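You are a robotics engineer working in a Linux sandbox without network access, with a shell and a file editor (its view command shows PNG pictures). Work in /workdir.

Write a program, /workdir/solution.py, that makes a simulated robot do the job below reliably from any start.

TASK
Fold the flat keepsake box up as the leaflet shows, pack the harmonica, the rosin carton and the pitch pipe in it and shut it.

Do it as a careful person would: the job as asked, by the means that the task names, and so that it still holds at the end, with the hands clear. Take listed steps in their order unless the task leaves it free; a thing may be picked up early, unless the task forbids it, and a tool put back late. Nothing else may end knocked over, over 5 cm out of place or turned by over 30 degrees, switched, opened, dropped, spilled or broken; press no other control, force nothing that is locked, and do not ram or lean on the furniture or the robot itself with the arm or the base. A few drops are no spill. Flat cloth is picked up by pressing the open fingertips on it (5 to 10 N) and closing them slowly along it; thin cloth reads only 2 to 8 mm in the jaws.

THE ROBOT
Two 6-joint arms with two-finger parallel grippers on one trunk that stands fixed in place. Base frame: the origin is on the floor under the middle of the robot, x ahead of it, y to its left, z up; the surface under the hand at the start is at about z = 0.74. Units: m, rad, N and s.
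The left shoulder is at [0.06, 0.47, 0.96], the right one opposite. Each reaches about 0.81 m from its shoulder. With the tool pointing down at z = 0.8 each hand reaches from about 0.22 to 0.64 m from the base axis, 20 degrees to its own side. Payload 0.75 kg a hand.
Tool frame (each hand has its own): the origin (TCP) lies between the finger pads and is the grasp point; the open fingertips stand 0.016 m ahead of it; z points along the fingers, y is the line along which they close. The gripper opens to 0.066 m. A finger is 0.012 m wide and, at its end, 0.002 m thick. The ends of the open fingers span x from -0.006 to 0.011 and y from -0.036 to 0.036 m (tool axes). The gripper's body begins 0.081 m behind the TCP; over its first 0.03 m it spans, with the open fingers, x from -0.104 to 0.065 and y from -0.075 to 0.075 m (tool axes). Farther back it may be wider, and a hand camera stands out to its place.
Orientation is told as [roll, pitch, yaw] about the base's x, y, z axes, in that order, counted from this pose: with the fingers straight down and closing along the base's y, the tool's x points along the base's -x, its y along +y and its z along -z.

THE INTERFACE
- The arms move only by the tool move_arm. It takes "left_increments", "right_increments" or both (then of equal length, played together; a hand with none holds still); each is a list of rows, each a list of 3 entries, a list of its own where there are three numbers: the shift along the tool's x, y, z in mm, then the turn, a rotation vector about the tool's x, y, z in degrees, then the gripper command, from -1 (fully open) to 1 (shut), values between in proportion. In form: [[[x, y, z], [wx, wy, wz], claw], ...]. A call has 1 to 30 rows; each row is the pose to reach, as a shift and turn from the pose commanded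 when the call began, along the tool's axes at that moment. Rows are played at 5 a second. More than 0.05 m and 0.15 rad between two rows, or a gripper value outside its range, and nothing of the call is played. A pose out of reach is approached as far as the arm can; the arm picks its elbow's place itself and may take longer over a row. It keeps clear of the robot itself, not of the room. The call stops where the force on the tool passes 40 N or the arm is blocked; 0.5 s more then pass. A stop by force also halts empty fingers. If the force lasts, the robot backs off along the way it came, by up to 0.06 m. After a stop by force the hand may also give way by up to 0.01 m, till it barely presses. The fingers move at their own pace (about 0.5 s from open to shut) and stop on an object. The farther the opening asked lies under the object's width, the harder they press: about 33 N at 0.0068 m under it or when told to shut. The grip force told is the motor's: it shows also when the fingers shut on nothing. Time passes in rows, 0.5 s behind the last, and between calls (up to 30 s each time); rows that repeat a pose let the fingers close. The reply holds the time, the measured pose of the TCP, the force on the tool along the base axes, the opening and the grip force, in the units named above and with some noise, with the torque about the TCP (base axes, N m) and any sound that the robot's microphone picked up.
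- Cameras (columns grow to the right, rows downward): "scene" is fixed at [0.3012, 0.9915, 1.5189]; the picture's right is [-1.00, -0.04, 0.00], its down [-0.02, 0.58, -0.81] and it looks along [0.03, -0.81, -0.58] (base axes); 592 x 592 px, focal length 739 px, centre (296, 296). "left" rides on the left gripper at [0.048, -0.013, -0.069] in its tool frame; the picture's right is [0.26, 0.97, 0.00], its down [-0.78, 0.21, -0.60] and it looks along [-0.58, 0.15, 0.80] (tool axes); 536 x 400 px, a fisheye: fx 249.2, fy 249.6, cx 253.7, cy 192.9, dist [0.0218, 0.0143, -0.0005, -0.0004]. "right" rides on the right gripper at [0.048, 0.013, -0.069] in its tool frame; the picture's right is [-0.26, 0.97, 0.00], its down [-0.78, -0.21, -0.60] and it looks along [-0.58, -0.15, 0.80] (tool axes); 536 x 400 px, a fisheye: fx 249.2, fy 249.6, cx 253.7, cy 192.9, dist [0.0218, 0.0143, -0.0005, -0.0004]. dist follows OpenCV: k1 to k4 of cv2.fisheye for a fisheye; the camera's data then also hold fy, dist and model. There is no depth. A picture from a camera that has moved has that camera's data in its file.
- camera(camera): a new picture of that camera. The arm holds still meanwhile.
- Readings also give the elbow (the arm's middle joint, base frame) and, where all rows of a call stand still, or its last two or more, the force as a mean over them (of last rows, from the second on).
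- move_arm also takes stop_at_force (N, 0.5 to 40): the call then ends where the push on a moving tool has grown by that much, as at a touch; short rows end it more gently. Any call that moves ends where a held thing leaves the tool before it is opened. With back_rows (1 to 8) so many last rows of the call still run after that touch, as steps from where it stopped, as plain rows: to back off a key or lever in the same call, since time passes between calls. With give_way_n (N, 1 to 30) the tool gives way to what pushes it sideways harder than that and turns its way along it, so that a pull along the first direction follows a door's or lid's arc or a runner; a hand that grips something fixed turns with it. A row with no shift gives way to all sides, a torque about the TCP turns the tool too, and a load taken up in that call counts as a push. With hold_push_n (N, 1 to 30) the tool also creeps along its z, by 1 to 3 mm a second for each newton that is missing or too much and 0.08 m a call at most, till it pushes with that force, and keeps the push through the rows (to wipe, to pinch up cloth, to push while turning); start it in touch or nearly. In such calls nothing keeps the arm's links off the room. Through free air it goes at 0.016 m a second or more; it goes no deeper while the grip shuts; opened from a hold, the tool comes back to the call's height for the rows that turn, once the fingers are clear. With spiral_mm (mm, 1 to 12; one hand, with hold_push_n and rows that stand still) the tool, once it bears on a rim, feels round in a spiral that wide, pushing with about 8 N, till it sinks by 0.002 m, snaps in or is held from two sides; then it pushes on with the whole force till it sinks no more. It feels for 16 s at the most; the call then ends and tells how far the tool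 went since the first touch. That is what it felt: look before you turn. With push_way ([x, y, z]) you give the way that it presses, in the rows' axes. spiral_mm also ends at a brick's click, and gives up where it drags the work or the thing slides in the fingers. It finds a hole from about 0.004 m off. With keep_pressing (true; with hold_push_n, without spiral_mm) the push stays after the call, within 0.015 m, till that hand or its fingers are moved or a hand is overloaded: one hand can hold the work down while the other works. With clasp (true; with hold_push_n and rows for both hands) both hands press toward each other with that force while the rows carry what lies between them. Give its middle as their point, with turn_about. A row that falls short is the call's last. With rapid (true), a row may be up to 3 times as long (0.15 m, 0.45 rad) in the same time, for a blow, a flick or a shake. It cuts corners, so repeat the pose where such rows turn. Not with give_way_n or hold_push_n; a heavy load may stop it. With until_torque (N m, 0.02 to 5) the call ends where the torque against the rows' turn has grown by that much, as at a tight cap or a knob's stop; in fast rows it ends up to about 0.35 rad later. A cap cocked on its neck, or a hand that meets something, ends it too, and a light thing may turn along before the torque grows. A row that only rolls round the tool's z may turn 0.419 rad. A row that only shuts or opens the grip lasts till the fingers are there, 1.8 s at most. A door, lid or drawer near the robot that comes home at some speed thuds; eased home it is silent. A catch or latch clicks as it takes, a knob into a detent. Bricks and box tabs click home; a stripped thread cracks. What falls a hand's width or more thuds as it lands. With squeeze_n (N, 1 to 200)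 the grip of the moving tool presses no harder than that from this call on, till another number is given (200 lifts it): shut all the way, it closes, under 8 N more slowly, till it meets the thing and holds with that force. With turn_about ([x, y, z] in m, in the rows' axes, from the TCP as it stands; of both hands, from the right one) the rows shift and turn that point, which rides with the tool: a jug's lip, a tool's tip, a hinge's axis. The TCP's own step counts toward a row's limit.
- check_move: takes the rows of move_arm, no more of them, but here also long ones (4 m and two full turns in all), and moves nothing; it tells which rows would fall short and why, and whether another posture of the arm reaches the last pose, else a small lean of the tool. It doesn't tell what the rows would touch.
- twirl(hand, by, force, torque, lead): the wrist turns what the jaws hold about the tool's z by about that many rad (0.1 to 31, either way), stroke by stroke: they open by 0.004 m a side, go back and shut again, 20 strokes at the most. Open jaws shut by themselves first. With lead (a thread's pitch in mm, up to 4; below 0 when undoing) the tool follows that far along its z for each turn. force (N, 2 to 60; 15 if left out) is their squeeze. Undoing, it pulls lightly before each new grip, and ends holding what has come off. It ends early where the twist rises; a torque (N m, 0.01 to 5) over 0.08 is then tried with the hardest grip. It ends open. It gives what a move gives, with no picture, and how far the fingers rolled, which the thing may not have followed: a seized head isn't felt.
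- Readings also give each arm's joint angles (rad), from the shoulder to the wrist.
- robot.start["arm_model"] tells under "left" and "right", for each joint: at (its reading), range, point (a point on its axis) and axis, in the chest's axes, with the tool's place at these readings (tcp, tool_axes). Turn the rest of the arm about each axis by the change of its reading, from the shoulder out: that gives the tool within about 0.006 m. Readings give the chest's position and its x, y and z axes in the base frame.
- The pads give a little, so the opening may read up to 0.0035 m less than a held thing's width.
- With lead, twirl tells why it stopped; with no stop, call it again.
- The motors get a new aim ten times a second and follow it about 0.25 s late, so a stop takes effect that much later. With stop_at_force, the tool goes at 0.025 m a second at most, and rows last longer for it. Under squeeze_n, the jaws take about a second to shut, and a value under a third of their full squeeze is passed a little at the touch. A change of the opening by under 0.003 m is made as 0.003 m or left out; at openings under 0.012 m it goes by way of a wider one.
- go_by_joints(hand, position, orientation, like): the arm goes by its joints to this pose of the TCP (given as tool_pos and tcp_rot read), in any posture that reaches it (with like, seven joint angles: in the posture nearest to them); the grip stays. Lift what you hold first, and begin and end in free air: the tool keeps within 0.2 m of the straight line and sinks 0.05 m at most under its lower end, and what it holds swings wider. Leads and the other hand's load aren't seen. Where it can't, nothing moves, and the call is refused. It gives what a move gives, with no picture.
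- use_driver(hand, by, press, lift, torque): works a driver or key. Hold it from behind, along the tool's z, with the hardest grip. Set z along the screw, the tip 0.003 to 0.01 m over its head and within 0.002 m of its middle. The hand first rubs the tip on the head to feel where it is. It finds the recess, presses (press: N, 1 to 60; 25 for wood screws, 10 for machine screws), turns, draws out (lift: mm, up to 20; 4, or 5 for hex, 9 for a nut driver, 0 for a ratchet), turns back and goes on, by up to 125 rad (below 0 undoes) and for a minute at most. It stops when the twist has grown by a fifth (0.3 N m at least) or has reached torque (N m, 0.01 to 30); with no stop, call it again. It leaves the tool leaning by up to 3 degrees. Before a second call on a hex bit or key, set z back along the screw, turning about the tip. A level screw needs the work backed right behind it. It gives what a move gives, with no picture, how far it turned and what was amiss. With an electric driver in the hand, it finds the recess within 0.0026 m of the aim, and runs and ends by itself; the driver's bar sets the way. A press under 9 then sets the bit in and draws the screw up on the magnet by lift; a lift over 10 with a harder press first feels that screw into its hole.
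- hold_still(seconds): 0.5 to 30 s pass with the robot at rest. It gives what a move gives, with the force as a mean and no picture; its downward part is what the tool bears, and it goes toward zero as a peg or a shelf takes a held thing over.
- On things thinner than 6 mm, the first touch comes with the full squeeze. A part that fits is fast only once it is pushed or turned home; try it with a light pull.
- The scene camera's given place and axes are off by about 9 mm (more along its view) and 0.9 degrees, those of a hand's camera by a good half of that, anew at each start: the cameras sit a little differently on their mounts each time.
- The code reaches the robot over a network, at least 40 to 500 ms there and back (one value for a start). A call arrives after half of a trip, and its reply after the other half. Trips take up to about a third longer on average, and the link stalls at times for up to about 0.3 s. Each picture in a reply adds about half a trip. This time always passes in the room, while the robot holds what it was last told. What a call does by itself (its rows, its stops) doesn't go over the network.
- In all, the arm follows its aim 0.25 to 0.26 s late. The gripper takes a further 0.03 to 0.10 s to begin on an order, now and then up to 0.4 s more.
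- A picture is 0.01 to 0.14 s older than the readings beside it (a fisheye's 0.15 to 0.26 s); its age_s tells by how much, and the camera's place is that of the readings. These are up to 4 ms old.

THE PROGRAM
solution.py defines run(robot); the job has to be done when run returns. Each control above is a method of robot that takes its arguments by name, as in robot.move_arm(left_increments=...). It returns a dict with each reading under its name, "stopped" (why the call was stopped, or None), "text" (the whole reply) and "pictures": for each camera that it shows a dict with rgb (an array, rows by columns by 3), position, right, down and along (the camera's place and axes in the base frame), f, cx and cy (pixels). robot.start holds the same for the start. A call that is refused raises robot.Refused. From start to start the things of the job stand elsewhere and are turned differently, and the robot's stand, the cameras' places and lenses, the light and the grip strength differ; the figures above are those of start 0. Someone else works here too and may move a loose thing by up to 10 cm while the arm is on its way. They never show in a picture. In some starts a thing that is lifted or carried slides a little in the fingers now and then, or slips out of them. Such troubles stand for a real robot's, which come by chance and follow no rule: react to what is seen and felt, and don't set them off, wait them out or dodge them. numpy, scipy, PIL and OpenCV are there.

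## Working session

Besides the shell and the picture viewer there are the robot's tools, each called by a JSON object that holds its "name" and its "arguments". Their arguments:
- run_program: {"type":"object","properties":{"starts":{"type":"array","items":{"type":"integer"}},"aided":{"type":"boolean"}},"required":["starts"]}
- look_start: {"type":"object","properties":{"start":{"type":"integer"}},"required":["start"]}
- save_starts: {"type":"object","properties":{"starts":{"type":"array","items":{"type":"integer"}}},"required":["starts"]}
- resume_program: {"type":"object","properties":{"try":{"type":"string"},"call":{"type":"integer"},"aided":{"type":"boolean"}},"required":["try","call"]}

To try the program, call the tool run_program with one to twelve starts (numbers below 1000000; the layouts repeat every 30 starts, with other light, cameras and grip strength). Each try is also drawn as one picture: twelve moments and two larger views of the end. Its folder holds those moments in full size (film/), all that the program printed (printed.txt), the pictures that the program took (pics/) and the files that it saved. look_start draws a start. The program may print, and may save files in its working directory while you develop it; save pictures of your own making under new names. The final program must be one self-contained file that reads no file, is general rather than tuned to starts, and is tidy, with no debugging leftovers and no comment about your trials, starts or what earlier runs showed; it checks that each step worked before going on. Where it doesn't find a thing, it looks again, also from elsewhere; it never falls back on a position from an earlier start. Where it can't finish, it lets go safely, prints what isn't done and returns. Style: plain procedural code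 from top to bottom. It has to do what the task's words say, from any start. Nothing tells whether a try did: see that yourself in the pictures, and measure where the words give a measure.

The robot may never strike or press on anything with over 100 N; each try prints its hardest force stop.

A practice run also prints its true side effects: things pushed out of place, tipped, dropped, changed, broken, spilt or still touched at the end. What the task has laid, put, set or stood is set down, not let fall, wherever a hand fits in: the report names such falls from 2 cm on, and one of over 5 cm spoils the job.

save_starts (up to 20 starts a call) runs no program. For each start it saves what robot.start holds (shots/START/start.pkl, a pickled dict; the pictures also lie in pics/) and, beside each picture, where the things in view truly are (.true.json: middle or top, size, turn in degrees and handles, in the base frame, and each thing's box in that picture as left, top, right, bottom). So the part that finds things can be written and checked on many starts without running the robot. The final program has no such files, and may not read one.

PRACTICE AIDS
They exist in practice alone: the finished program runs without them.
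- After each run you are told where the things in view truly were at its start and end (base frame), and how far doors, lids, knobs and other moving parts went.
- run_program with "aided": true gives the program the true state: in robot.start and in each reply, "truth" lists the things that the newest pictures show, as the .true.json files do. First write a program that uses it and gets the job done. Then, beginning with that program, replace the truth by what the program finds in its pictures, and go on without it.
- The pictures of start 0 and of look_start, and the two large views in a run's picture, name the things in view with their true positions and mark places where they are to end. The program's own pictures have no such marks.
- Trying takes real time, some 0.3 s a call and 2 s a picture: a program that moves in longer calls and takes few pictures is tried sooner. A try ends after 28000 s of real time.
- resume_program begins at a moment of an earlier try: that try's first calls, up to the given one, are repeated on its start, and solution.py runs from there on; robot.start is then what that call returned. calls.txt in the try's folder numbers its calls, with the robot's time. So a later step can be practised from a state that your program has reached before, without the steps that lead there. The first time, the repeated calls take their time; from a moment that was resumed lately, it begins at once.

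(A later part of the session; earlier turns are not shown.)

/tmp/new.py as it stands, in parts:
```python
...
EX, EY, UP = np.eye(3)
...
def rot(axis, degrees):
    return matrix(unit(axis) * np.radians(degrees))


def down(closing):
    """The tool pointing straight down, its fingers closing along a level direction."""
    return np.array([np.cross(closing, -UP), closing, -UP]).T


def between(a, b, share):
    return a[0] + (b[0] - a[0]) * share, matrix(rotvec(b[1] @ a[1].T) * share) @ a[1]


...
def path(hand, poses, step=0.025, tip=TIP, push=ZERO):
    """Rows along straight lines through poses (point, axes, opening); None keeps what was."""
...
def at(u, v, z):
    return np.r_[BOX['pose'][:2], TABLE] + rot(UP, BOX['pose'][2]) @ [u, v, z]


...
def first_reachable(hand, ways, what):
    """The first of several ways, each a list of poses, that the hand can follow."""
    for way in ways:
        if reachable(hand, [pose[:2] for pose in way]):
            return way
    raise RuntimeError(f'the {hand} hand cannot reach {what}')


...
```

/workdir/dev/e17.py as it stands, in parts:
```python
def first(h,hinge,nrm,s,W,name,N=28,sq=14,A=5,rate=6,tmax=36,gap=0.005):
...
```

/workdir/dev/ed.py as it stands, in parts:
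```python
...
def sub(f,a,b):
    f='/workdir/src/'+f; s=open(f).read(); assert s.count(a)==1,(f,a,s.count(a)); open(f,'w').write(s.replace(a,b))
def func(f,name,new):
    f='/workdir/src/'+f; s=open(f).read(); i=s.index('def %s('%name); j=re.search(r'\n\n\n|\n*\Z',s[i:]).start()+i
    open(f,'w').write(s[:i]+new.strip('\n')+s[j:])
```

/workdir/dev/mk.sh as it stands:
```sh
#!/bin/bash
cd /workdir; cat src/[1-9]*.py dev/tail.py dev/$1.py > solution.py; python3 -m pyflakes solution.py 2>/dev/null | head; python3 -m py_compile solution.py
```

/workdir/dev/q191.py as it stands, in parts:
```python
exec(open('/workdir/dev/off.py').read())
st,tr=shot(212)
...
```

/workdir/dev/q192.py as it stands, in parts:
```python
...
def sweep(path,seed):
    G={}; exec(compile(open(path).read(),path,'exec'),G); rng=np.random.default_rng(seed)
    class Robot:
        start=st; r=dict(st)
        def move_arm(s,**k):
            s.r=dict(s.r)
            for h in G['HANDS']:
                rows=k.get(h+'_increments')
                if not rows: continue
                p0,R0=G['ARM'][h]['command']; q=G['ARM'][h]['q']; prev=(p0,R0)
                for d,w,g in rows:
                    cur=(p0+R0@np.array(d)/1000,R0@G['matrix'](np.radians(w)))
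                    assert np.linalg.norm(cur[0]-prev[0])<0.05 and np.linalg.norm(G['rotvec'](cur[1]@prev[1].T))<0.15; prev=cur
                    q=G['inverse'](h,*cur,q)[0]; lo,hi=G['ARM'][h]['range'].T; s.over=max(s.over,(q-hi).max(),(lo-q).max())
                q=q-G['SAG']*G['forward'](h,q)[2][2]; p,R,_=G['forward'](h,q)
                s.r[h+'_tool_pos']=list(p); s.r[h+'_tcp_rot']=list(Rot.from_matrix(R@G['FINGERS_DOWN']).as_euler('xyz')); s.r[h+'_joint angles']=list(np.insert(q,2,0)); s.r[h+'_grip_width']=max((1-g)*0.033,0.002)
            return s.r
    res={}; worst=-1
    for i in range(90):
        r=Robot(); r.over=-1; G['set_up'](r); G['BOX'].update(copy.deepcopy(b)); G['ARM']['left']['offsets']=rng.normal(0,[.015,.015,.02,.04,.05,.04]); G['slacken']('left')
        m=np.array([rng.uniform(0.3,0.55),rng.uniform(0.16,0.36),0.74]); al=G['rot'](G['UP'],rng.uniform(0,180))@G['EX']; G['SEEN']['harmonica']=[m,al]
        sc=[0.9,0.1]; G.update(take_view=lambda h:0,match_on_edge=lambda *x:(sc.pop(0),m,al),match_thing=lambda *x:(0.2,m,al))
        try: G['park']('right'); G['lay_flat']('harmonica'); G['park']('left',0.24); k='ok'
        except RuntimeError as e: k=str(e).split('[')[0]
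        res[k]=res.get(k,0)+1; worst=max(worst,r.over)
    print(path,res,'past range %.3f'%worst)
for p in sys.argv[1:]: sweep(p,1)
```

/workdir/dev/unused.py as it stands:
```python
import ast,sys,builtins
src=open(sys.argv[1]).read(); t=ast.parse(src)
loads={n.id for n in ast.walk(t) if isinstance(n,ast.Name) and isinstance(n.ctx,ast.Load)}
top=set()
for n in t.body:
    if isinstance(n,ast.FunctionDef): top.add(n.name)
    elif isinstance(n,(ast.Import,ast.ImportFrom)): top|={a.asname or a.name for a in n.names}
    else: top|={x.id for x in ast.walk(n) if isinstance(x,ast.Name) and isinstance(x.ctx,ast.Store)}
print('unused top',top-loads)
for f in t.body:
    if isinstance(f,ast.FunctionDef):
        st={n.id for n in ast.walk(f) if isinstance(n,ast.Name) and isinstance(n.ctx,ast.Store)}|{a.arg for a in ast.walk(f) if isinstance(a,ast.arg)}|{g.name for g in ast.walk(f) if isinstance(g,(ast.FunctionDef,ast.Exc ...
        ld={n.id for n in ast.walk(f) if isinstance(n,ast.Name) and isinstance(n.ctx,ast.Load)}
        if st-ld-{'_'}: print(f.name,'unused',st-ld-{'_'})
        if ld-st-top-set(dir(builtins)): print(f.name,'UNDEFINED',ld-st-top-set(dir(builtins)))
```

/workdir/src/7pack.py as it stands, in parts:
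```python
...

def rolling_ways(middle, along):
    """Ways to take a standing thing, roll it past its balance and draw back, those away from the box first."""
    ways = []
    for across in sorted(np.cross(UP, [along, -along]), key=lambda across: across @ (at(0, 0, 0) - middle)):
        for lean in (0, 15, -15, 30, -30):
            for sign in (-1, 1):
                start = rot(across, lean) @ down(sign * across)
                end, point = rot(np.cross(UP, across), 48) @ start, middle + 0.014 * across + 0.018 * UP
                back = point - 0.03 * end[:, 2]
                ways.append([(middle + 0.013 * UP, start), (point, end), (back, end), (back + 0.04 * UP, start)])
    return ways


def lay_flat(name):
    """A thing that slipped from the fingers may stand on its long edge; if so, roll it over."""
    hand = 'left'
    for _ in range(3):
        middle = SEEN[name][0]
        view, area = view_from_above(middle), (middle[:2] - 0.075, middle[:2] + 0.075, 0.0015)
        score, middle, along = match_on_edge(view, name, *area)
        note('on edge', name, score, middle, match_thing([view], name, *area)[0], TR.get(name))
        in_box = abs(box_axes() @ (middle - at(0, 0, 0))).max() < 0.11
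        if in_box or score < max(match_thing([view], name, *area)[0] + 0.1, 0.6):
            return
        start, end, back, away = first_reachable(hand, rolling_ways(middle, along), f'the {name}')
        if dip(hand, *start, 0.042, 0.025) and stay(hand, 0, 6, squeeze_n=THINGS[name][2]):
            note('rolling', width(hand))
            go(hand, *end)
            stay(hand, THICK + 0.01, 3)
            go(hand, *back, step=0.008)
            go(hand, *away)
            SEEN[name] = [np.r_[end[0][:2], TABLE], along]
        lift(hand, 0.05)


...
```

```bash
cd /workdir; sed -e "s/except RuntimeError as e: k=str(e).split('\[')\[0\]/except RuntimeError as e:\n            import traceback; k=str(e).split('[')[0]; tb=e.__traceback__; names=[]\n            while tb.tb_next: tb=tb.tb_next; names.append(tb.tb_frame.f_code.co_name)\n            L=tb.tb_frame.f_locals; print(i,names,np.round(m,3),np.round(L.get('goal',0),2),np.round(L.get('p',0),3),np.round(L['R'][:,2],2) if 'R' in L else '',len(L.get('result',[])),len(L.get('rows',[])))/" dev/q192.py > dev/q193.py; python3 dev/q193.py /tmp/new.py
```

```text
20 ['lay_flat', 'go', 'play', 'commands'] [0.502 0.286 0.74 ] [ 0.39  0.5   2.09  1.79  0.02 -3.39] [0.484 0.29  0.77 ] [ 0.48 -0.22 -0.85] 5 9
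77 ['lay_flat', 'go', 'play', 'commands'] [0.517 0.227 0.74 ] [ 0.47  0.57  1.99  2.45  0.09 -4.11] [0.498 0.235 0.77 ] [ 0.51 -0.33 -0.8 ] 6 9
/tmp/new.py {'ok': 88, 'the left hand cannot reach ': 2} past range -0.036
```

```bash
cd /workdir; python3 - <<'E'
import sys; sys.path.insert(0,'/workdir/dev')
from ed import *
func('7pack.py','rolling_ways','''
def rolling_ways(middle, along):
    """Ways to roll a standing thing past its balance and then to leave it, those away from the box first."""
    ways = []
    for across in sorted(np.cross(UP, [along, -along]), key=lambda across: across @ (at(0, 0, 0) - middle)):
        for lean in (0, 15, -15, 30, -30):
            for sign in (-1, 1):
                start = rot(across, lean) @ down(sign * across)
                end, point = rot(np.cross(UP, across), 48) @ start, middle + 0.014 * across + 0.018 * UP
                back = point - 0.03 * end[:, 2]
                legs = ((middle + 0.013 * UP, start), (point, end)), ((back, end), (back + 0.04 * UP, start))
                ways.append([between(*leg, share) for leg in legs for share in np.linspace(0, 1, 10)])
    return ways
''')
sub('7pack.py','''        start, end, back, away = first_reachable(hand, rolling_ways(middle, along), f'the {name}')
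''','''        way = first_reachable(hand, rolling_ways(middle, along), f'the {name}')
        start, end, back, away = way[0], way[9], way[10], way[-1]
''')
E
python3 dev/final.py; cp solution.py /tmp/new.py; cp dev/clean12.py solution.py; sed -i 's/sweep(p,1)/sweep(p,int(__import__("os").environ.get("S",1)))/' dev/q193.py; (python3 dev/q193.py /tmp/new.py; S=3 python3 dev/q193.py /tmp/new.py) & S=2 python3 dev/q193.py /tmp/new.py; S=4 python3 dev/q193.py /tmp/new.py; wait; cat dev/x12.py; cat dev/x13.py
```

```text
1894 lines, longest 120
/tmp/new.py {'ok': 90} past range -0.036
/tmp/new.py {'ok': 90} past range -0.046
/tmp/new.py {'ok': 90} past range -0.050
/tmp/new.py {'ok': 90} past range 1.793
def stand_up(name, rng):
    breadth, grip = THINGS[name][1:3]
    for _ in range(4):
        find_thing(name); middle = SEEN[name][0]
        others = [SEEN[o][0] for o in SEEN if o != name]
        options = []
        for _ in range(400):
            goal = np.array([rng.uniform(0.35, 0.55), rng.uniform(0.15, 0.28), TABLE]); closing = rot(UP, rng.uniform(0, 360)) @ EX
            R = rot(np.cross(UP, closing), 72) @ down(closing)
            if min(norm(goal - o + s * R[:, 2] * [1, 1, 0]) for o in others for s in (0, -0.06, -0.12)) > 0.1 and reachable('left', [(goal + z * UP, R) for z in (0.12, 0.046)]): options.append((goal, R)); break
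        if not options: say('no option'); return
        goal, R = options[0]
        grasp = choose_grasp(name, np.array([0.42, 0.2, TABLE]), EX)
        if not grasp or grasp[0] != 'left': say('no grasp'); return
        across = np.cross(UP, SEEN[name][1])
        start = [down(s * across) for s in (1, -1) if reachable('left', [(middle + z * UP, down(s * across)) for z in (0, 0.06)])] or [grasp[1]]
        over('left', middle + 0.06 * UP, start[0], OPEN); arrive('left', middle + 0.028 * UP); go('left', middle + 0.005 * UP, step=0.008); stay('left', 0, 6, squeeze_n=grip)
        if not holds('left', name): stay('left', OPEN, 3); lift('left', 0.08); continue
        ARM['left']['carrying'] = True
        travel('left', goal + 0.08 * UP, R, clear=0.12); go('left', goal + 0.046 * UP, step=0.008); ARM['left']['carrying'] = False
        stay('left', OPEN, 5); go('left', where('left') - 0.03 * unit(R[:, 2] * [1, 1, 0]), step=0.012); lift('left', 0.08)
        SEEN[name] = [goal + 0.01 * R[:, 2] * [1, 1, 0], SEEN[name][1]]
        view_from_above(SEEN[name][0]); note('STOOD', name, TR[name])
        SEEN[name][0] = np.r_[TR[name]['centre'][:2] + rng.uniform(-0.012, 0.012, 2), TABLE]
        if 30 < TR[name]['tilt'] < 150: return
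def run(robot):
    robot = Count(robot); set_up(robot); stages(0, 2); NOW['tag'] = 'edge'; NOW['until'] = 1e9
    rng = np.random.default_rng(int(robot.start['left_tool_pos'][0] * 1e5))
    for name in ('harmonica', 'rosin carton', 'harmonica'):
        try:
            stand_up(name, rng); before = TR[name]['tilt']
            lay_flat(name); find_thing(name); print(name, before, '->', TR[name]['tilt'], np.round((SEEN[name][0] - TR[name]['centre'])[:2] * 1000))
        except Exception as e:
            say(traceback.format_exc()); print(name, 'ERROR', e); let_go()
def resume_view(robot, runs):
    best = None
    for name in runs:
        with open('/workdir/runs/%s/log_edge.pkl' % name, 'rb') as f:
            while True:
                try: e = pickle.load(f)
                except EOFError: break
                d = norm(np.array(e['reply']['left_tool_pos']) - robot.start['left_tool_pos']) + 0.01 * abs(e['reply']['clock'] - robot.start['clock'])
                if not best or d < best[0]: best = d, name, e
    _, name, e = best
    resume(robot, name, 'room'); SEEN.update(NOW['seen']); ARM['left'].update(e['arm']); NOW['reply'] = e['reply']; TR.update(e['truth']); NOW['until'] = 1e9; NOW['tag'] = 'edge'
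    print(name, e['n'], best[0])
def run(robot):
    resume_view(robot, ['089_start183'])
    name = 'harmonica'; SEEN[name][0] = np.r_[np.array(TR[name]['centre'][:2]) + 0.012, TABLE]; before = TR[name]['tilt']
    lay_flat(name); find_thing(name); print(name, before, '->', TR[name]['tilt'], np.round((SEEN[name][0] - TR[name]['centre'])[:2] * 1000))
    print('\n'.join(l[:80].strip() + ' ' + str(re.findall('tilt.: (..)', l)) for l in open('notes.txt')))
```

```bash
cd /workdir; sed -i 's/        res\[k\]=res.get(k,0)+1; worst/        if r.over>0: print(i,np.round(m,3),r.first,np.round(G["ARM"]["left"]["offsets"],2))\n        res[k]=res.get(k,0)+1; worst/; s/s.over=max(s.over,(q-hi).max(),(lo-q).max())/s.over=max(s.over,(q-hi).max(),(lo-q).max()); s.first=getattr(s,"first",None) or (s.over>0 and (np.round(q,2),[f.name for f in __import__("traceback").extract_stack()][2:-2]))/' dev/q193.py; S=3 python3 dev/q193.py /tmp/new.py & S=4 python3 dev/q193.py /tmp/new.py; wait
```

```text
17 [0.38  0.234 0.74 ] (array([ 0.64,  0.13,  2.33, -3.06, -0.26,  1.43]), ['lay_flat', 'go', 'play']) [-0.01 -0.    0.01 -0.   -0.01  0.01]
/tmp/new.py {'ok': 90} past range 1.793
/tmp/new.py {'ok': 90} past range -0.050
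```

```bash
cd /workdir; cp -r src dev/src_bak13; cp /tmp/new.py dev/clean13.py; dev/mk.sh x12
```

```text
(no output)
```

{"name": "run_program", "arguments": {"starts": [186,212,183], "aided": true}}

```text
start 186: the program ran to its end; ended at 473 s after 269 calls; force stops 0; side effects: none; picture: runs/096_start186/film.png
truly, at the start (base frame, m): flat keepsake box middle [0.453, -0.253, 0.741], turned 169.0 degrees; harmonica middle [0.565, 0.125, 0.749], turned -166.0 degrees; flat keepsake box inside top [0.452, -0.254, 0.743], turned 169.0 degrees; rosin carton middle [0.31, 0.124, 0.749], turned 160.0 degrees; pitch pipe middle [0.54, 0.013, 0.748], turned -60.0 degrees; flat keepsake box right side middle [0.337, -0.231, 0.741], turned to 0.0 degrees (shut 90.0, open 0.0); flat keepsake box right back ear middle [0.315, -0.351, 0.741], turned to 0.0 degrees (shut 90.0, open 0.0); flat keepsake box back wall middle [0.43, -0.373, 0.741], turned to -0.0 degrees (shut 90.0, open 0.0); flat keepsake box right front ear middle [0.36, -0.111, 0.741], turned to -0.0 degrees (shut 90.0, open 0.0); flat keepsake box front wall middle [0.475, -0.132, 0.741], turned to -0.0 degrees (shut 90.0, open 0.0); flat keepsake box left side middle [0.568, -0.274, 0.741], turned to 0.0 degrees (shut 90.0, open 0.0); flat keepsake box wall top middle [0.48, -0.104, 0.741], turned to -0.0 degrees (shut 90.0, open 0.0); flat keepsake box left back ear middle [0.545, -0.394, 0.741], turned to 0.0 degrees (shut 90.0, open 0.0); flat keepsake box inner wall middle [0.486, -0.076, 0.741], turned to 0.0 degrees (shut 90.0, open 0.0); flat keepsake box lid middle [0.408, -0.488, 0.741], turned to 0.0 degrees (shut 90.0, open 0.0); flat keepsake box right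 lid wing middle [0.303, -0.471, 0.741], turned to 0.0 degrees (shut 90.0, open 0.0)
truly, at the end (base frame, m): flat keepsake box middle [0.453, -0.253, 0.741], turned 169.0 degrees; harmonica middle [0.405, 0.195, 0.767], turned -2.0 degrees; flat keepsake box inside top [0.452, -0.254, 0.743], turned 169.0 degrees; rosin carton middle [0.391, 0.198, 0.749], turned 161.0 degrees; pitch pipe middle [0.54, 0.013, 0.748], turned -60.0 degrees; flat keepsake box right lid wing middle [0.303, -0.471, 0.741], turned to 0.0 degrees (shut 90.0, open 0.0); flat keepsake box right back ear middle [0.315, -0.351, 0.741], turned to 0.0 degrees (shut 90.0, open 0.0); flat keepsake box lid middle [0.408, -0.488, 0.741], turned to 0.0 degrees (shut 90.0, open 0.0); flat keepsake box back wall middle [0.43, -0.373, 0.741], turned to -0.0 degrees (shut 90.0, open 0.0); flat keepsake box right side middle [0.337, -0.231, 0.741], turned to 0.0 degrees (shut 90.0, open 0.0); flat keepsake box lid flap middle [0.388, -0.598, 0.741], turned to 0.0 degrees (shut 90.0, open 0.0); flat keepsake box inner wall middle [0.486, -0.076, 0.741], turned to 0.0 degrees (shut 90.0, open 0.0); flat keepsake box left lid wing middle [0.513, -0.511, 0.741], turned to 0.0 degrees (shut 90.0, open 0.0); flat keepsake box right front ear middle [0.36, -0.111, 0.741], turned to -0.0 degrees (shut 90.0, open 0.0); flat keepsake box left back ear middle [0.545, -0.394, 0.741], turned to 0.0 degrees (shut 90.0, open 0.0); flat keepsake box wall top middle [0.48, -0.104, 0.741], turned to -0.0 degrees (shut 90.0, open 0.0)
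truly, parts that move: flat keepsake box right side turns from 90 (shut) to 0 (open) degrees: 0 at the start, 0 to 0 on the way, 0 at the end; flat keepsake box right back ear turns from 90 (shut) to 0 (open) degrees: 0 at the start, 0 to 0 on the way, 0 at the end; flat keepsake box back wall turns from 90 (shut) to 0 (open) degrees: -0 at the start, -0 to -0 on the way, -0 at the end; flat keepsake box right front ear turns from 90 (shut) to 0 (open) degrees: -0 at the start, -0 to -0 on the way, -0 at the end; flat keepsake box front wall turns from 90 (shut) to 0 (open) degrees: -0 at the start, -0 to -0 on the way, -0 at the end; flat keepsake box left side turns from 90 (shut) to 0 (open) degrees: 0 at the start, 0 to 0 on the way, 0 at the end; flat keepsake box wall top turns from 90 (shut) to 0 (open) degrees: -0 at the start, -0 to -0 on the way, -0 at the end; flat keepsake box left back ear turns from 90 (shut) to 0 (open) degrees: 0 at the start, 0 to 0 on the way, 0 at the end
DONE back wall=0 lid=0 flap=0 far wing=0 near wing=0 [  0.453  -0.253 -11.   ]
harmonica 90 -> 180 [4. 0.]
rosin carton ERROR the left hand cannot reach [0.391 0.146 0.791]
harmonica 180 -> 180 [-2.  0.]

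start 212: the program ran to its end; ended at 511 s after 283 calls; force stops 0; side effects: rosin was dropped, not set down; rosin carton was let fall 6 cm into its place; picture: runs/096_start212/film.png
truly, at the start (base frame, m): flat keepsake box middle [0.353, -0.144, 0.741], turned -167.0 degrees; harmonica middle [0.41, 0.21, 0.749], turned -96.0 degrees; flat keepsake box inside top [0.353, -0.146, 0.743], turned -167.0 degrees; rosin carton middle [0.307, 0.104, 0.749], turned -15.0 degrees; pitch pipe middle [0.296, 0.208, 0.748], turned -145.0 degrees; flat keepsake box front wall middle [0.326, -0.025, 0.741], turned to -0.0 degrees (shut 90.0, open 0.0); flat keepsake box inner wall middle [0.313, 0.031, 0.741], turned to 0.0 degrees (shut 90.0, open 0.0); flat keepsake box wall top middle [0.319, 0.003, 0.741], turned to -0.0 degrees (shut 90.0, open 0.0); flat keepsake box right side middle [0.239, -0.17, 0.741], turned to 0.0 degrees (shut 90.0, open 0.0); flat keepsake box right front ear middle [0.212, -0.051, 0.741], turned to -0.0 degrees (shut 90.0, open 0.0); flat keepsake box left front ear middle [0.44, 0.001, 0.741], turned to -0.0 degrees (shut 90.0, open 0.0); flat keepsake box left side middle [0.467, -0.118, 0.741], turned to 0.0 degrees (shut 90.0, open 0.0); flat keepsake box back wall middle [0.38, -0.264, 0.741], turned to -0.0 degrees (shut 90.0, open 0.0); flat keepsake box right back ear middle [0.266, -0.289, 0.741], turned to 0.0 degrees (shut 90.0, open 0.0); flat keepsake box left back ear middle [0.494, -0.237, 0.741], turned to 0.0 degrees (shut 90.0, open 0.0); flat keepsake box lid middle [0.406, -0.378, 0.741], turned to 0.0 degrees (shut 90.0, open 0.0)
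truly, at the end (base frame, m): 
truly, parts that move: flat keepsake box front wall turns from 90 (shut) to 0 (open) degrees: -0 at the start, -0 to -0 on the way, -0 at the end; flat keepsake box inner wall turns from 90 (shut) to 0 (open) degrees: 0 at the start, 0 to 0 on the way, 0 at the end; flat keepsake box wall top turns from 90 (shut) to 0 (open) degrees: -0 at the start, -0 to -0 on the way, -0 at the end; flat keepsake box right side turns from 90 (shut) to 0 (open) degrees: 0 at the start, 0 to 0 on the way, 0 at the end; flat keepsake box right front ear turns from 90 (shut) to 0 (open) degrees: -0 at the start, -0 to -0 on the way, -0 at the end; flat keepsake box left front ear turns from 90 (shut) to 0 (open) degrees: -0 at the start, -0 to -0 on the way, -0 at the end; flat keepsake box left side turns from 90 (shut) to 0 (open) degrees: 0 at the start, 0 to 0 on the way, 0 at the end; flat keepsake box back wall turns from 90 (shut) to 0 (open) degrees: -0 at the start, -0 to -0 on the way, -0 at the end
DONE back wall=0 lid=0 flap=0 far wing=0 near wing=0 [ 0.353 -0.144 13.   ]
harmonica ERROR the left hand cannot reach [0.45  0.229 0.791]
rosin carton 90 -> 149 [ 7. 11.]
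harmonica ERROR the harmonica was not found

start 183: the program ran to its end; ended at 715 s after 395 calls; force stops 0; side effects: rosin was dropped, not set down; harmonica was let fall 5 cm into its place; rosin carton was let fall 9 cm into its place; picture: runs/096_start183/film.png
truly, at the start (base frame, m): flat keepsake box middle [0.394, -0.153, 0.741], turned -174.0 degrees; harmonica middle [0.548, 0.129, 0.749], turned -175.0 degrees; flat keepsake box inside top [0.394, -0.155, 0.743], turned -174.0 degrees; rosin carton middle [0.328, 0.147, 0.749], turned 12.0 degrees; pitch pipe middle [0.407, 0.17, 0.748], turned 77.0 degrees; flat keepsake box inner wall middle [0.374, 0.025, 0.741], turned to 0.0 degrees (shut 90.0, open 0.0); flat keepsake box wall top middle [0.377, -0.003, 0.741], turned to -0.0 degrees (shut 90.0, open 0.0); flat keepsake box front wall middle [0.38, -0.032, 0.741], turned to -0.0 degrees (shut 90.0, open 0.0); flat keepsake box right side middle [0.277, -0.166, 0.741], turned to 0.0 degrees (shut 90.0, open 0.0); flat keepsake box left front ear middle [0.497, -0.019, 0.741], turned to -0.0 degrees (shut 90.0, open 0.0); flat keepsake box right front ear middle [0.264, -0.044, 0.741], turned to -0.0 degrees (shut 90.0, open 0.0); flat keepsake box right back ear middle [0.29, -0.287, 0.741], turned to 0.0 degrees (shut 90.0, open 0.0); flat keepsake box back wall middle [0.407, -0.275, 0.741], turned to -0.0 degrees (shut 90.0, open 0.0); flat keepsake box left side middle [0.51, -0.141, 0.741], turned to 0.0 degrees (shut 90.0, open 0.0); flat keepsake box left back ear middle [0.523, -0.262, 0.741], turned to 0.0 degrees (shut 90.0, open 0.0); flat keepsake box right lid wing middle [0.313, -0.406, 0.741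], turned to 0.0 degrees (shut 90.0, open 0.0)
truly, at the end (base frame, m): flat keepsake box middle [0.394, -0.153, 0.741], turned -174.0 degrees; harmonica middle [0.505, 0.281, 0.749], turned 12.0 degrees; flat keepsake box inside top [0.394, -0.155, 0.743], turned -174.0 degrees; rosin carton middle [0.358, 0.308, 0.749], turned 142.0 degrees; pitch pipe middle [0.407, 0.17, 0.748], turned 77.0 degrees; flat keepsake box right lid wing middle [0.313, -0.406, 0.741], turned to 0.0 degrees (shut 90.0, open 0.0); flat keepsake box lid middle [0.419, -0.391, 0.741], turned to 0.0 degrees (shut 90.0, open 0.0); flat keepsake box right back ear middle [0.29, -0.287, 0.741], turned to 0.0 degrees (shut 90.0, open 0.0); flat keepsake box lid flap middle [0.431, -0.503, 0.741], turned to 0.0 degrees (shut 90.0, open 0.0); flat keepsake box back wall middle [0.407, -0.275, 0.741], turned to -0.0 degrees (shut 90.0, open 0.0); flat keepsake box left lid wing middle [0.526, -0.383, 0.741], turned to 0.0 degrees (shut 90.0, open 0.0); flat keepsake box right side middle [0.277, -0.166, 0.741], turned to 0.0 degrees (shut 90.0, open 0.0); flat keepsake box inner wall middle [0.374, 0.025, 0.741], turned to 0.0 degrees (shut 90.0, open 0.0); flat keepsake box left back ear middle [0.523, -0.262, 0.741], turned to 0.0 degrees (shut 90.0, open 0.0); flat keepsake box left front ear middle [0.497, -0.019, 0.741], turned to -0.0 degrees (shut 90.0, open 0.0); flat keepsake box wall top middle [0.377, -0.003, 0.741], turned to -0.0 degrees (shut 90.0, open 0.0)
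truly, parts that move: flat keepsake box inner wall turns from 90 (shut) to 0 (open) degrees: 0 at the start, 0 to 0 on the way, 0 at the end; flat keepsake box wall top turns from 90 (shut) to 0 (open) degrees: -0 at the start, -0 to -0 on the way, -0 at the end; flat keepsake box front wall turns from 90 (shut) to 0 (open) degrees: -0 at the start, -0 to -0 on the way, -0 at the end; flat keepsake box right side turns from 90 (shut) to 0 (open) degrees: 0 at the start, 0 to 0 on the way, 0 at the end; flat keepsake box left front ear turns from 90 (shut) to 0 (open) degrees: -0 at the start, -0 to -0 on the way, -0 at the end; flat keepsake box right front ear turns from 90 (shut) to 0 (open) degrees: -0 at the start, -0 to -0 on the way, -0 at the end; flat keepsake box right back ear turns from 90 (shut) to 0 (open) degrees: 0 at the start, 0 to 0 on the way, 0 at the end; flat keepsake box back wall turns from 90 (shut) to 0 (open) degrees: -0 at the start, -0 to -0 on the way, -0 at the end
DONE back wall=0 lid=0 flap=0 far wing=0 near wing=0 [ 0.394 -0.153  6.   ]
harmonica 180 -> 180 [4. 0.]
rosin carton 90 -> 0 [ 4. -1.]
harmonica 117 -> 0 [ 7. -1.]
```

```bash
cd /workdir; for r in 186 212; do grep -h -A14 Traceback runs/096_start$r/notes.txt | grep -E "File|Error" | sed 's/.*, in //' | tr '\n' '>' ; echo; done; grep -h -E "on edge|rolling|STOOD" runs/096_start*/notes.txt | sed -E "s/\{.*'tilt': ([0-9.]+).*/tilt \1/" | cut -c1-130
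```

```text
run>stand_up>go>play>commands>    raise RuntimeError(f'the {hand} hand cannot reach {np.round(p, 3)}')>RuntimeError: the left hand cannot reach [0.391 0.146 0.791]>
run>stand_up>go>play>commands>    raise RuntimeError(f'the {hand} hand cannot reach {np.round(p, 3)}')>RuntimeError: the left hand cannot reach [0.45  0.229 0.791]>run>stand_up>find_thing>    raise RuntimeError(f'the {name} was not found')>RuntimeError: the harmonica was not found>
[120 191s 133s] STOOD harmonica tilt 180
[179 302s 209s] STOOD harmonica tilt 180
[196 338s 234s] STOOD harmonica tilt 180
[231 403s 279s] STOOD harmonica tilt 180
[234 410s 283s] on edge harmonica 0.25971735 [0.578 0.265 0.74 ] 0.6937519 tilt 180
[253 449s 308s] STOOD rosin carton tilt 0
[271 492s 335s] STOOD rosin carton tilt 0
[289 523s 354s] STOOD rosin carton tilt 0
[305 554s 376s] STOOD rosin carton tilt 90
[308 557s 378s] on edge rosin carton 0.8834942 [0.343 0.283 0.74 ] 0.5697102 tilt 90
[313 566s 383s] rolling 0.018
[321 579s 392s] on edge rosin carton 0.6502261 [0.365 0.31  0.74 ] 0.89145875 tilt 0
[340 613s 416s] STOOD harmonica tilt 180
[359 655s 443s] STOOD harmonica tilt 180
[376 688s 466s] STOOD harmonica tilt 117
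[379 691s 468s] on edge harmonica 0.85012937 [0.513 0.262 0.74 ] 0.41638938 tilt 117
[384 699s 474s] rolling 0.017
[392 712s 484s] on edge harmonica 0.25815994 [0.442 0.228 0.74 ] 0.693333 tilt 0
[119 182s 125s] STOOD harmonica tilt 0
[135 211s 148s] STOOD harmonica tilt 180
[152 248s 177s] STOOD harmonica tilt 0
[169 286s 206s] STOOD harmonica tilt 90
[172 289s 208s] on edge harmonica 0.85346514 [0.447 0.266 0.74 ] 0.4528103 tilt 90
[177 297s 213s] rolling 0.017
[185 310s 223s] on edge harmonica 0.25617892 [0.373 0.232 0.74 ] 0.6846631 tilt 180
[225 396s 280s] STOOD harmonica tilt 180
[243 433s 305s] STOOD harmonica tilt 180
[266 470s 327s] on edge harmonica 0.27612 [0.478 0.267 0.74 ] 0.86015296 tilt 180
[157 273s 194s] STOOD rosin carton tilt 0
[175 311s 221s] STOOD rosin carton tilt 0
[193 356s 256s] STOOD rosin carton tilt 90
[196 359s 258s] on edge rosin carton 0.88715285 [0.556 0.183 0.74 ] 0.5761322 tilt 90
[202 376s 268s] rolling 0.018
[211 397s 282s] on edge rosin carton 0.6455245 [0.568 0.2   0.74 ] 0.8971073 tilt 149
```

View /workdir/runs/096_start212/film.png

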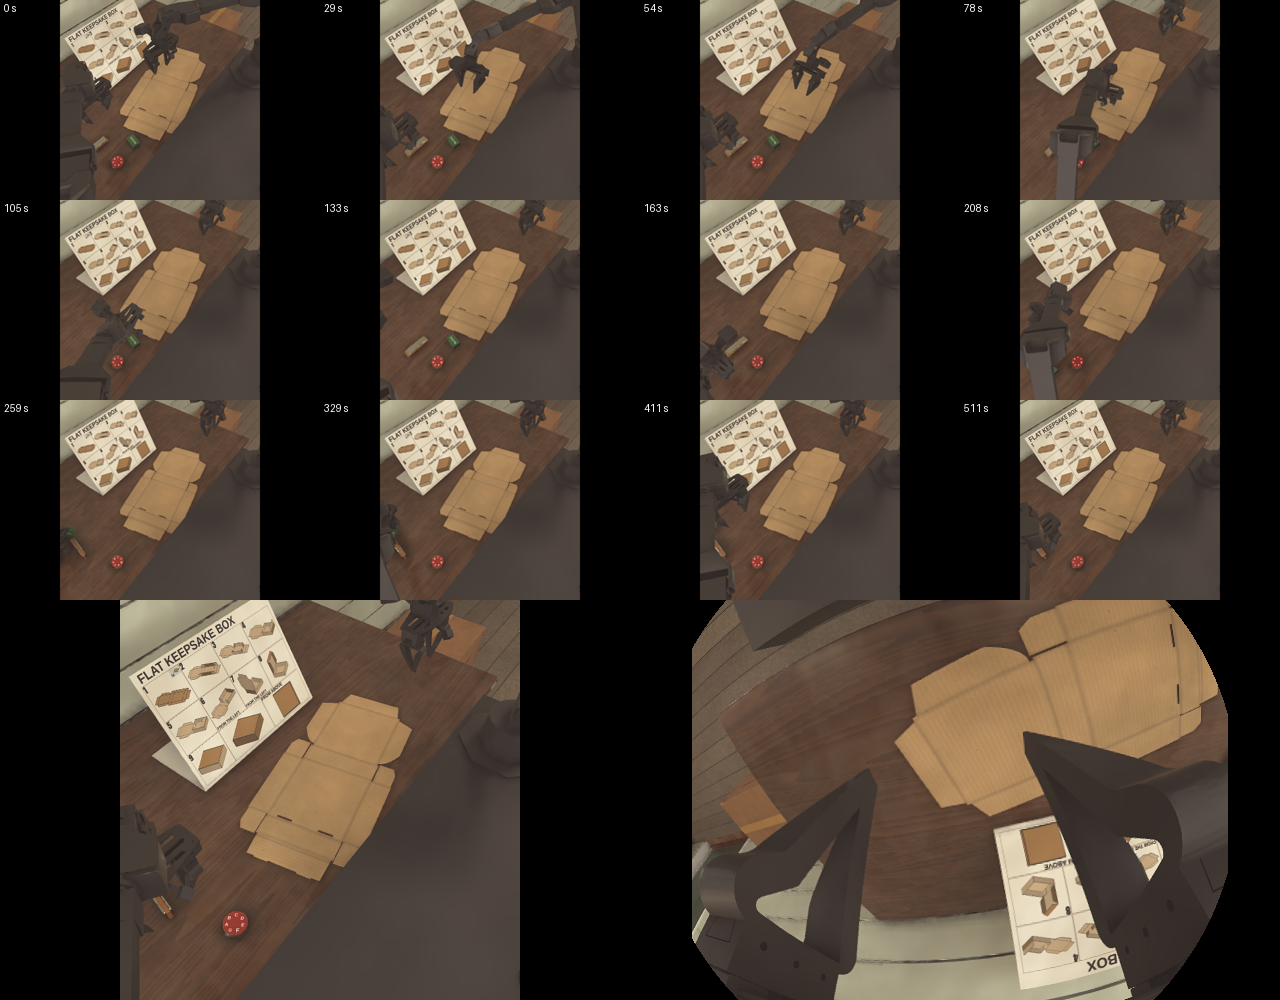

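```bash
cd /workdir; python3 dev/final.py; cmp solution.py dev/clean13.py && echo same; python3 dev/unused.py solution.py; diff dev/clean12.py solution.py
```

```text
1894 lines, longest 120
same
unused top {'run'}
search_pose unused {'score'}
369a370,384
> def within_range(hand, rows):
>     """The same rows, except that a joint stops short of the end of its range."""
>     arm, result = ARM[hand], []
>     low = arm['range'][:, 0] + np.maximum(0.031, 0.015 + arm['offsets'])
>     high = arm['range'][:, 1] - np.maximum(0.031, 0.015 - arm['offsets'])
>     q = arm['wanted'] + arm['offsets']
>     for step in rows:
>         q = inverse(hand, step[0] - arm['base'], step[1], q)[0]
>         if (q < low).any() or (q > high).any():
>             p, R, _ = forward(hand, np.clip(q, low, high))
>             step = (p + arm['base'], R) + step[2:]
>         result.append(step)
>     return result
> 
> 
376c391
<     return play({hand: rows})
---
>     return play({hand: within_range(hand, rows)})
402c417
<     if not play({hand: rows}, True) and not arm['carrying']:
---
>     if not play({hand: within_range(hand, rows)}, True) and not arm['carrying']:
1521c1536
<     """Ways to take a standing thing, roll it past its balance and draw back, those away from the box first."""
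---
>     """Ways to roll a standing thing past its balance and then to leave it, those away from the box first."""
1528c1543,1545
<                 ways.append([(middle + 0.013 * UP, start), (point, end), (point - 0.03 * end[:, 2], end)])
---
>                 back = point - 0.03 * end[:, 2]
>                 legs = ((middle + 0.013 * UP, start), (point, end)), ((back, end), (back + 0.04 * UP, start))
>                 ways.append([between(*leg, share) for leg in legs for share in np.linspace(0, 1, 10)])
1542c1559,1560
<         start, end, back = first_reachable(hand, rolling_ways(middle, along), f'the {name}')
---
>         way = first_reachable(hand, rolling_ways(middle, along), f'the {name}')
>         start, end, back, away = way[0], way[9], way[10], way[-1]
1546a1565
>             go(hand, *away)
```

{"name": "run_program", "arguments": {"starts": [221,222,223,224,225,226,227,228,229,230,231,232]}}

```text
start 221: the program ran to its end; ended at 2354 s after 1319 calls; force stops 4, the hardest at 43 N; side effects: none; picture: runs/097_start221/film.png
truly, at the start (base frame, m): flat keepsake box middle [0.413, -0.086, 0.741], turned -170.0 degrees; harmonica middle [0.641, 0.084, 0.749], turned 33.0 degrees; flat keepsake box inside top [0.414, -0.088, 0.743], turned -170.0 degrees; rosin carton middle [0.408, 0.164, 0.749], turned -145.0 degrees; pitch pipe middle [0.508, 0.301, 0.748], turned 160.0 degrees; flat keepsake box right side middle [0.298, -0.107, 0.741], turned to 0.0 degrees (shut 90.0, open 0.0); flat keepsake box right back ear middle [0.319, -0.226, 0.741], turned to 0.0 degrees (shut 90.0, open 0.0); flat keepsake box inner wall middle [0.383, 0.09, 0.741], turned to 0.0 degrees (shut 90.0, open 0.0); flat keepsake box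 back wall middle [0.434, -0.207, 0.741], turned to -0.0 degrees (shut 90.0, open 0.0); flat keepsake box wall top middle [0.387, 0.062, 0.741], turned to -0.0 degrees (shut 90.0, open 0.0); flat keepsake box right front ear middle [0.277, 0.014, 0.741], turned to -0.0 degrees (shut 90.0, open 0.0); flat keepsake box front wall middle [0.392, 0.034, 0.741], turned to -0.0 degrees (shut 90.0, open 0.0); flat keepsake box left side middle [0.529, -0.066, 0.741], turned to 0.0 degrees (shut 90.0, open 0.0); flat keepsake box left front ear middle [0.508, 0.054, 0.741], turned to -0.0 degrees (shut 90.0, open 0.0); flat keepsake box right lid wing middle [0.349, -0.344, 0.741], turned to 0.0 degrees (shut 90.0, open 0.0); flat keepsake box left back ear middle [0.549, -0.186, 0.741], turned to 0.0 degrees (shut 90.0, open 0.0)
truly, at the end (base frame, m): flat keepsake box middle [0.364, -0.037, 0.741], turned -166.0 degrees; flat keepsake box inside top [0.365, -0.039, 0.743], turned -166.0 degrees; flat keepsake box wall top middle [0.341, 0.053, 0.793], turned to 90.5 degrees (shut 90.0, open 0.0); flat keepsake box front wall middle [0.34, 0.057, 0.767], turned to 89.4 degrees (shut 90.0, open 0.0); flat keepsake box inner wall middle [0.342, 0.05, 0.767], turned to 88.7 degrees (shut 90.0, open 0.0); flat keepsake box lid flap middle [0.343, 0.047, 0.771], turned to 90.7 degrees (shut 90.0, open 0.0); flat keepsake box right back ear middle [0.325, -0.14, 0.767], turned to 96.2 degrees (shut 90.0, open 0.0); flat keepsake box back wall middle [0.388, -0.131, 0.767], turned to 90.6 degrees (shut 90.0, open 0.0); flat keepsake box lid middle [0.365, -0.042, 0.792], turned to 89.6 degrees (shut 90.0, open 0.0); flat keepsake box left lid wing middle [0.449, -0.016, 0.772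], turned to 87.8 degrees (shut 90.0, open 0.0); flat keepsake box left side middle [0.453, -0.014, 0.767], turned to 89.2 degrees (shut 90.0, open 0.0); flat keepsake box right lid wing middle [0.279, -0.06, 0.772], turned to 87.9 degrees (shut 90.0, open 0.0); flat keepsake box right side middle [0.275, -0.06, 0.767], turned to 89.4 degrees (shut 90.0, open 0.0)
truly, parts that move: flat keepsake box right side turns from 90 (shut) to 0 (open) degrees: 0 at the start, 0 to 161.2 on the way, 89.4 at the end; flat keepsake box right back ear turns from 90 (shut) to 0 (open) degrees: 0 at the start, -78.8 to 172 on the way, 96.2 at the end; flat keepsake box inner wall turns from 90 (shut) to 0 (open) degrees: 0 at the start, 0 to 123.6 on the way, 88.7 at the end; flat keepsake box back wall turns from 90 (shut) to 0 (open) degrees: -0 at the start, -1.3 to 90.6 on the way, 90.6 at the end; flat keepsake box wall top turns from 90 (shut) to 0 (open) degrees: -0 at the start, -0.1 to 91.6 on the way, 90.5 at the end; flat keepsake box right front ear turns from 90 (shut) to 0 (open) degrees: -0 at the start, -78.8 to 104.6 on the way, 89.6 at the end; flat keepsake box front wall turns from 90 (shut) to 0 (open) degrees: -0 at the start, -1.3 to 90.7 on the way, 89.4 at the end; flat keepsake box left side turns from 90 (shut) to 0 (open) degrees: 0 at the start, 0 to 158.4 on the way, 89.2 at the end
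The box is folded, packed and shut.

start 222: the program ran to its end; ended at 2476 s after 1203 calls; force stops 3, the hardest at 40 N; side effects: none; picture: runs/097_start222/film.png
truly, at the start (base frame, m): flat keepsake box middle [0.31, -0.047, 0.741], turned -146.0 degrees; harmonica middle [0.48, 0.153, 0.749], turned 68.0 degrees; flat keepsake box inside top [0.311, -0.048, 0.743], turned -146.0 degrees; rosin carton middle [0.387, 0.316, 0.749], turned 28.0 degrees; pitch pipe middle [0.274, 0.313, 0.748], turned 2.0 degrees; flat keepsake box left side middle [0.407, 0.019, 0.741], turned to 0.0 degrees (shut 90.0, open 0.0); flat keepsake box back wall middle [0.379, -0.148, 0.741], turned to -0.0 degrees (shut 90.0, open 0.0); flat keepsake box left back ear middle [0.475, -0.082, 0.741], turned to 0.0 degrees (shut 90.0, open 0.0); flat keepsake box front wall middle [0.241, 0.054, 0.741], turned to -0.0 degrees (shut 90.0, open 0.0); flat keepsake box left front ear middle [0.338, 0.12, 0.741], turned to -0.0 degrees (shut 90.0, open 0.0); flat keepsake box right side middle [0.213, -0.113, 0.741], turned to 0.0 degrees (shut 90.0, open 0.0); flat keepsake box wall top middle [0.225, 0.078, 0.741], turned to -0.0 degrees (shut 90.0, open 0.0); flat keepsake box inner wall middle [0.209, 0.102, 0.741], turned to 0.0 degrees (shut 90.0, open 0.0); flat keepsake box right back ear middle [0.281, -0.213, 0.741], turned to 0.0 degrees (shut 90.0, open 0.0); flat keepsake box right front ear middle [0.144, -0.011, 0.741], turned to -0.0 degrees (shut 90.0, open 0.0); flat keepsake box lid middle [0.444, -0.245, 0.741], turned to 0.0 degrees (shut 90.0, open 0.0)
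truly, at the end (base frame, m): flat keepsake box middle [0.369, -0.04, 0.741], turned -169.0 degrees; flat keepsake box inside top [0.37, -0.042, 0.743], turned -169.0 degrees; flat keepsake box wall top middle [0.351, 0.052, 0.793], turned to 90.1 degrees (shut 90.0, open 0.0); flat keepsake box front wall middle [0.35, 0.055, 0.767], turned to 89.4 degrees (shut 90.0, open 0.0); flat keepsake box inner wall middle [0.352, 0.048, 0.767], turned to 89.1 degrees (shut 90.0, open 0.0); flat keepsake box lid flap middle [0.352, 0.045, 0.77], turned to 90.6 degrees (shut 90.0, open 0.0); flat keepsake box right back ear middle [0.325, -0.14, 0.767], turned to 97.0 degrees (shut 90.0, open 0.0); flat keepsake box back wall middle [0.388, -0.134, 0.767], turned to 90.7 degrees (shut 90.0, open 0.0); flat keepsake box lid middle [0.37, -0.044, 0.792], turned to 89.7 degrees (shut 90.0, open 0.0); flat keepsake box left lid wing middle [0.455, -0.024, 0.772], turned to 87.9 degrees (shut 90.0, open 0.0); flat keepsake box left side middle [0.459, -0.022, 0.767], turned to 89.4 degrees (shut 90.0, open 0.0); flat keepsake box right lid wing middle [0.283, -0.058, 0.772], turned to 87.9 degrees (shut 90.0, open 0.0); flat keepsake box right side middle [0.279, -0.058, 0.767], turned to 89.3 degrees (shut 90.0, open 0.0)
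truly, parts that move: flat keepsake box left side turns from 90 (shut) to 0 (open) degrees: 0 at the start, 0 to 155.7 on the way, 89.4 at the end; flat keepsake box back wall turns from 90 (shut) to 0 (open) degrees: -0 at the start, -1.3 to 90.7 on the way, 90.7 at the end; flat keepsake box left back ear turns from 90 (shut) to 0 (open) degrees: 0 at the start, -60.9 to 172 on the way, 96.9 at the end; flat keepsake box front wall turns from 90 (shut) to 0 (open) degrees: -0 at the start, -0.7 to 90.6 on the way, 89.4 at the end; flat keepsake box left front ear turns from 90 (shut) to 0 (open) degrees: -0 at the start, -60.9 to 103.3 on the way, 89.6 at the end; flat keepsake box right side turns from 90 (shut) to 0 (open) degrees: 0 at the start, 0 to 157.2 on the way, 89.3 at the end; flat keepsake box wall top turns from 90 (shut) to 0 (open) degrees: -0 at the start, -0.1 to 90.6 on the way, 90.1 at the end; flat keepsake box inner wall turns from 90 (shut) to 0 (open) degrees: 0 at the start, 0 to 122.8 on the way, 89.1 at the end
The box is folded, packed and shut.

start 223: the program ran to its end; ended at 2267 s after 1179 calls; force stops 4, the hardest at 40 N; side effects: none; picture: runs/097_start223/film.png
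truly, at the start (base frame, m): flat keepsake box middle [0.386, -0.161, 0.741], turned -176.0 degrees; harmonica middle [0.397, 0.214, 0.749], turned 55.0 degrees; flat keepsake box inside top [0.386, -0.162, 0.743], turned -176.0 degrees; rosin carton middle [0.477, 0.116, 0.749], turned 54.0 degrees; pitch pipe middle [0.293, 0.211, 0.748], turned 77.0 degrees; flat keepsake box right side middle [0.269, -0.169, 0.741], turned to 0.0 degrees (shut 90.0, open 0.0); flat keepsake box front wall middle [0.378, -0.039, 0.741], turned to -0.0 degrees (shut 90.0, open 0.0); flat keepsake box right front ear middle [0.261, -0.047, 0.741], turned to -0.0 degrees (shut 90.0, open 0.0); flat keepsake box wall top middle [0.376, -0.01, 0.741], turned to -0.0 degrees (shut 90.0, open 0.0); flat keepsake box inner wall middle [0.374, 0.018, 0.741], turned to 0.0 degrees (shut 90.0, open 0.0); flat keepsake box back wall middle [0.395, -0.283, 0.741], turned to -0.0 degrees (shut 90.0, open 0.0); flat keepsake box right back ear middle [0.278, -0.29, 0.741], turned to 0.0 degrees (shut 90.0, open 0.0); flat keepsake box left side middle [0.503, -0.153, 0.741], turned to 0.0 degrees (shut 90.0, open 0.0); flat keepsake box left front ear middle [0.495, -0.03, 0.741], turned to -0.0 degrees (shut 90.0, open 0.0); flat keepsake box left back ear middle [0.511, -0.274, 0.741], turned to 0.0 degrees (shut 90.0, open 0.0); flat keepsake box lid middle [0.403, -0.399, 0.741], turned to 0.0 degrees (shut 90.0, open 0.0)
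truly, at the end (base frame, m): flat keepsake box middle [0.367, -0.04, 0.741], turned -165.0 degrees; flat keepsake box inside top [0.368, -0.042, 0.743], turned -165.0 degrees; flat keepsake box wall top middle [0.343, 0.05, 0.792], turned to 92.2 degrees (shut 90.0, open 0.0); flat keepsake box front wall middle [0.342, 0.054, 0.767], turned to 89.4 degrees (shut 90.0, open 0.0); flat keepsake box inner wall middle [0.344, 0.047, 0.767], turned to 87.0 degrees (shut 90.0, open 0.0); flat keepsake box lid flap middle [0.345, 0.044, 0.768], turned to 89.9 degrees (shut 90.0, open 0.0); flat keepsake box back wall middle [0.392, -0.133, 0.767], turned to 90.6 degrees (shut 90.0, open 0.0); flat keepsake box lid middle [0.369, -0.044, 0.791], turned to 90.4 degrees (shut 90.0, open 0.0); flat keepsake box left lid wing middle [0.452, -0.018, 0.771], turned to 87.9 degrees (shut 90.0, open 0.0); flat keepsake box left side middle [0.456, -0.016, 0.767], turned to 89.4 degrees (shut 90.0, open 0.0); flat keepsake box right lid wing middle [0.283, -0.064, 0.771], turned to 87.9 degrees (shut 90.0, open 0.0); flat keepsake box right side middle [0.279, -0.064, 0.767], turned to 89.6 degrees (shut 90.0, open 0.0)
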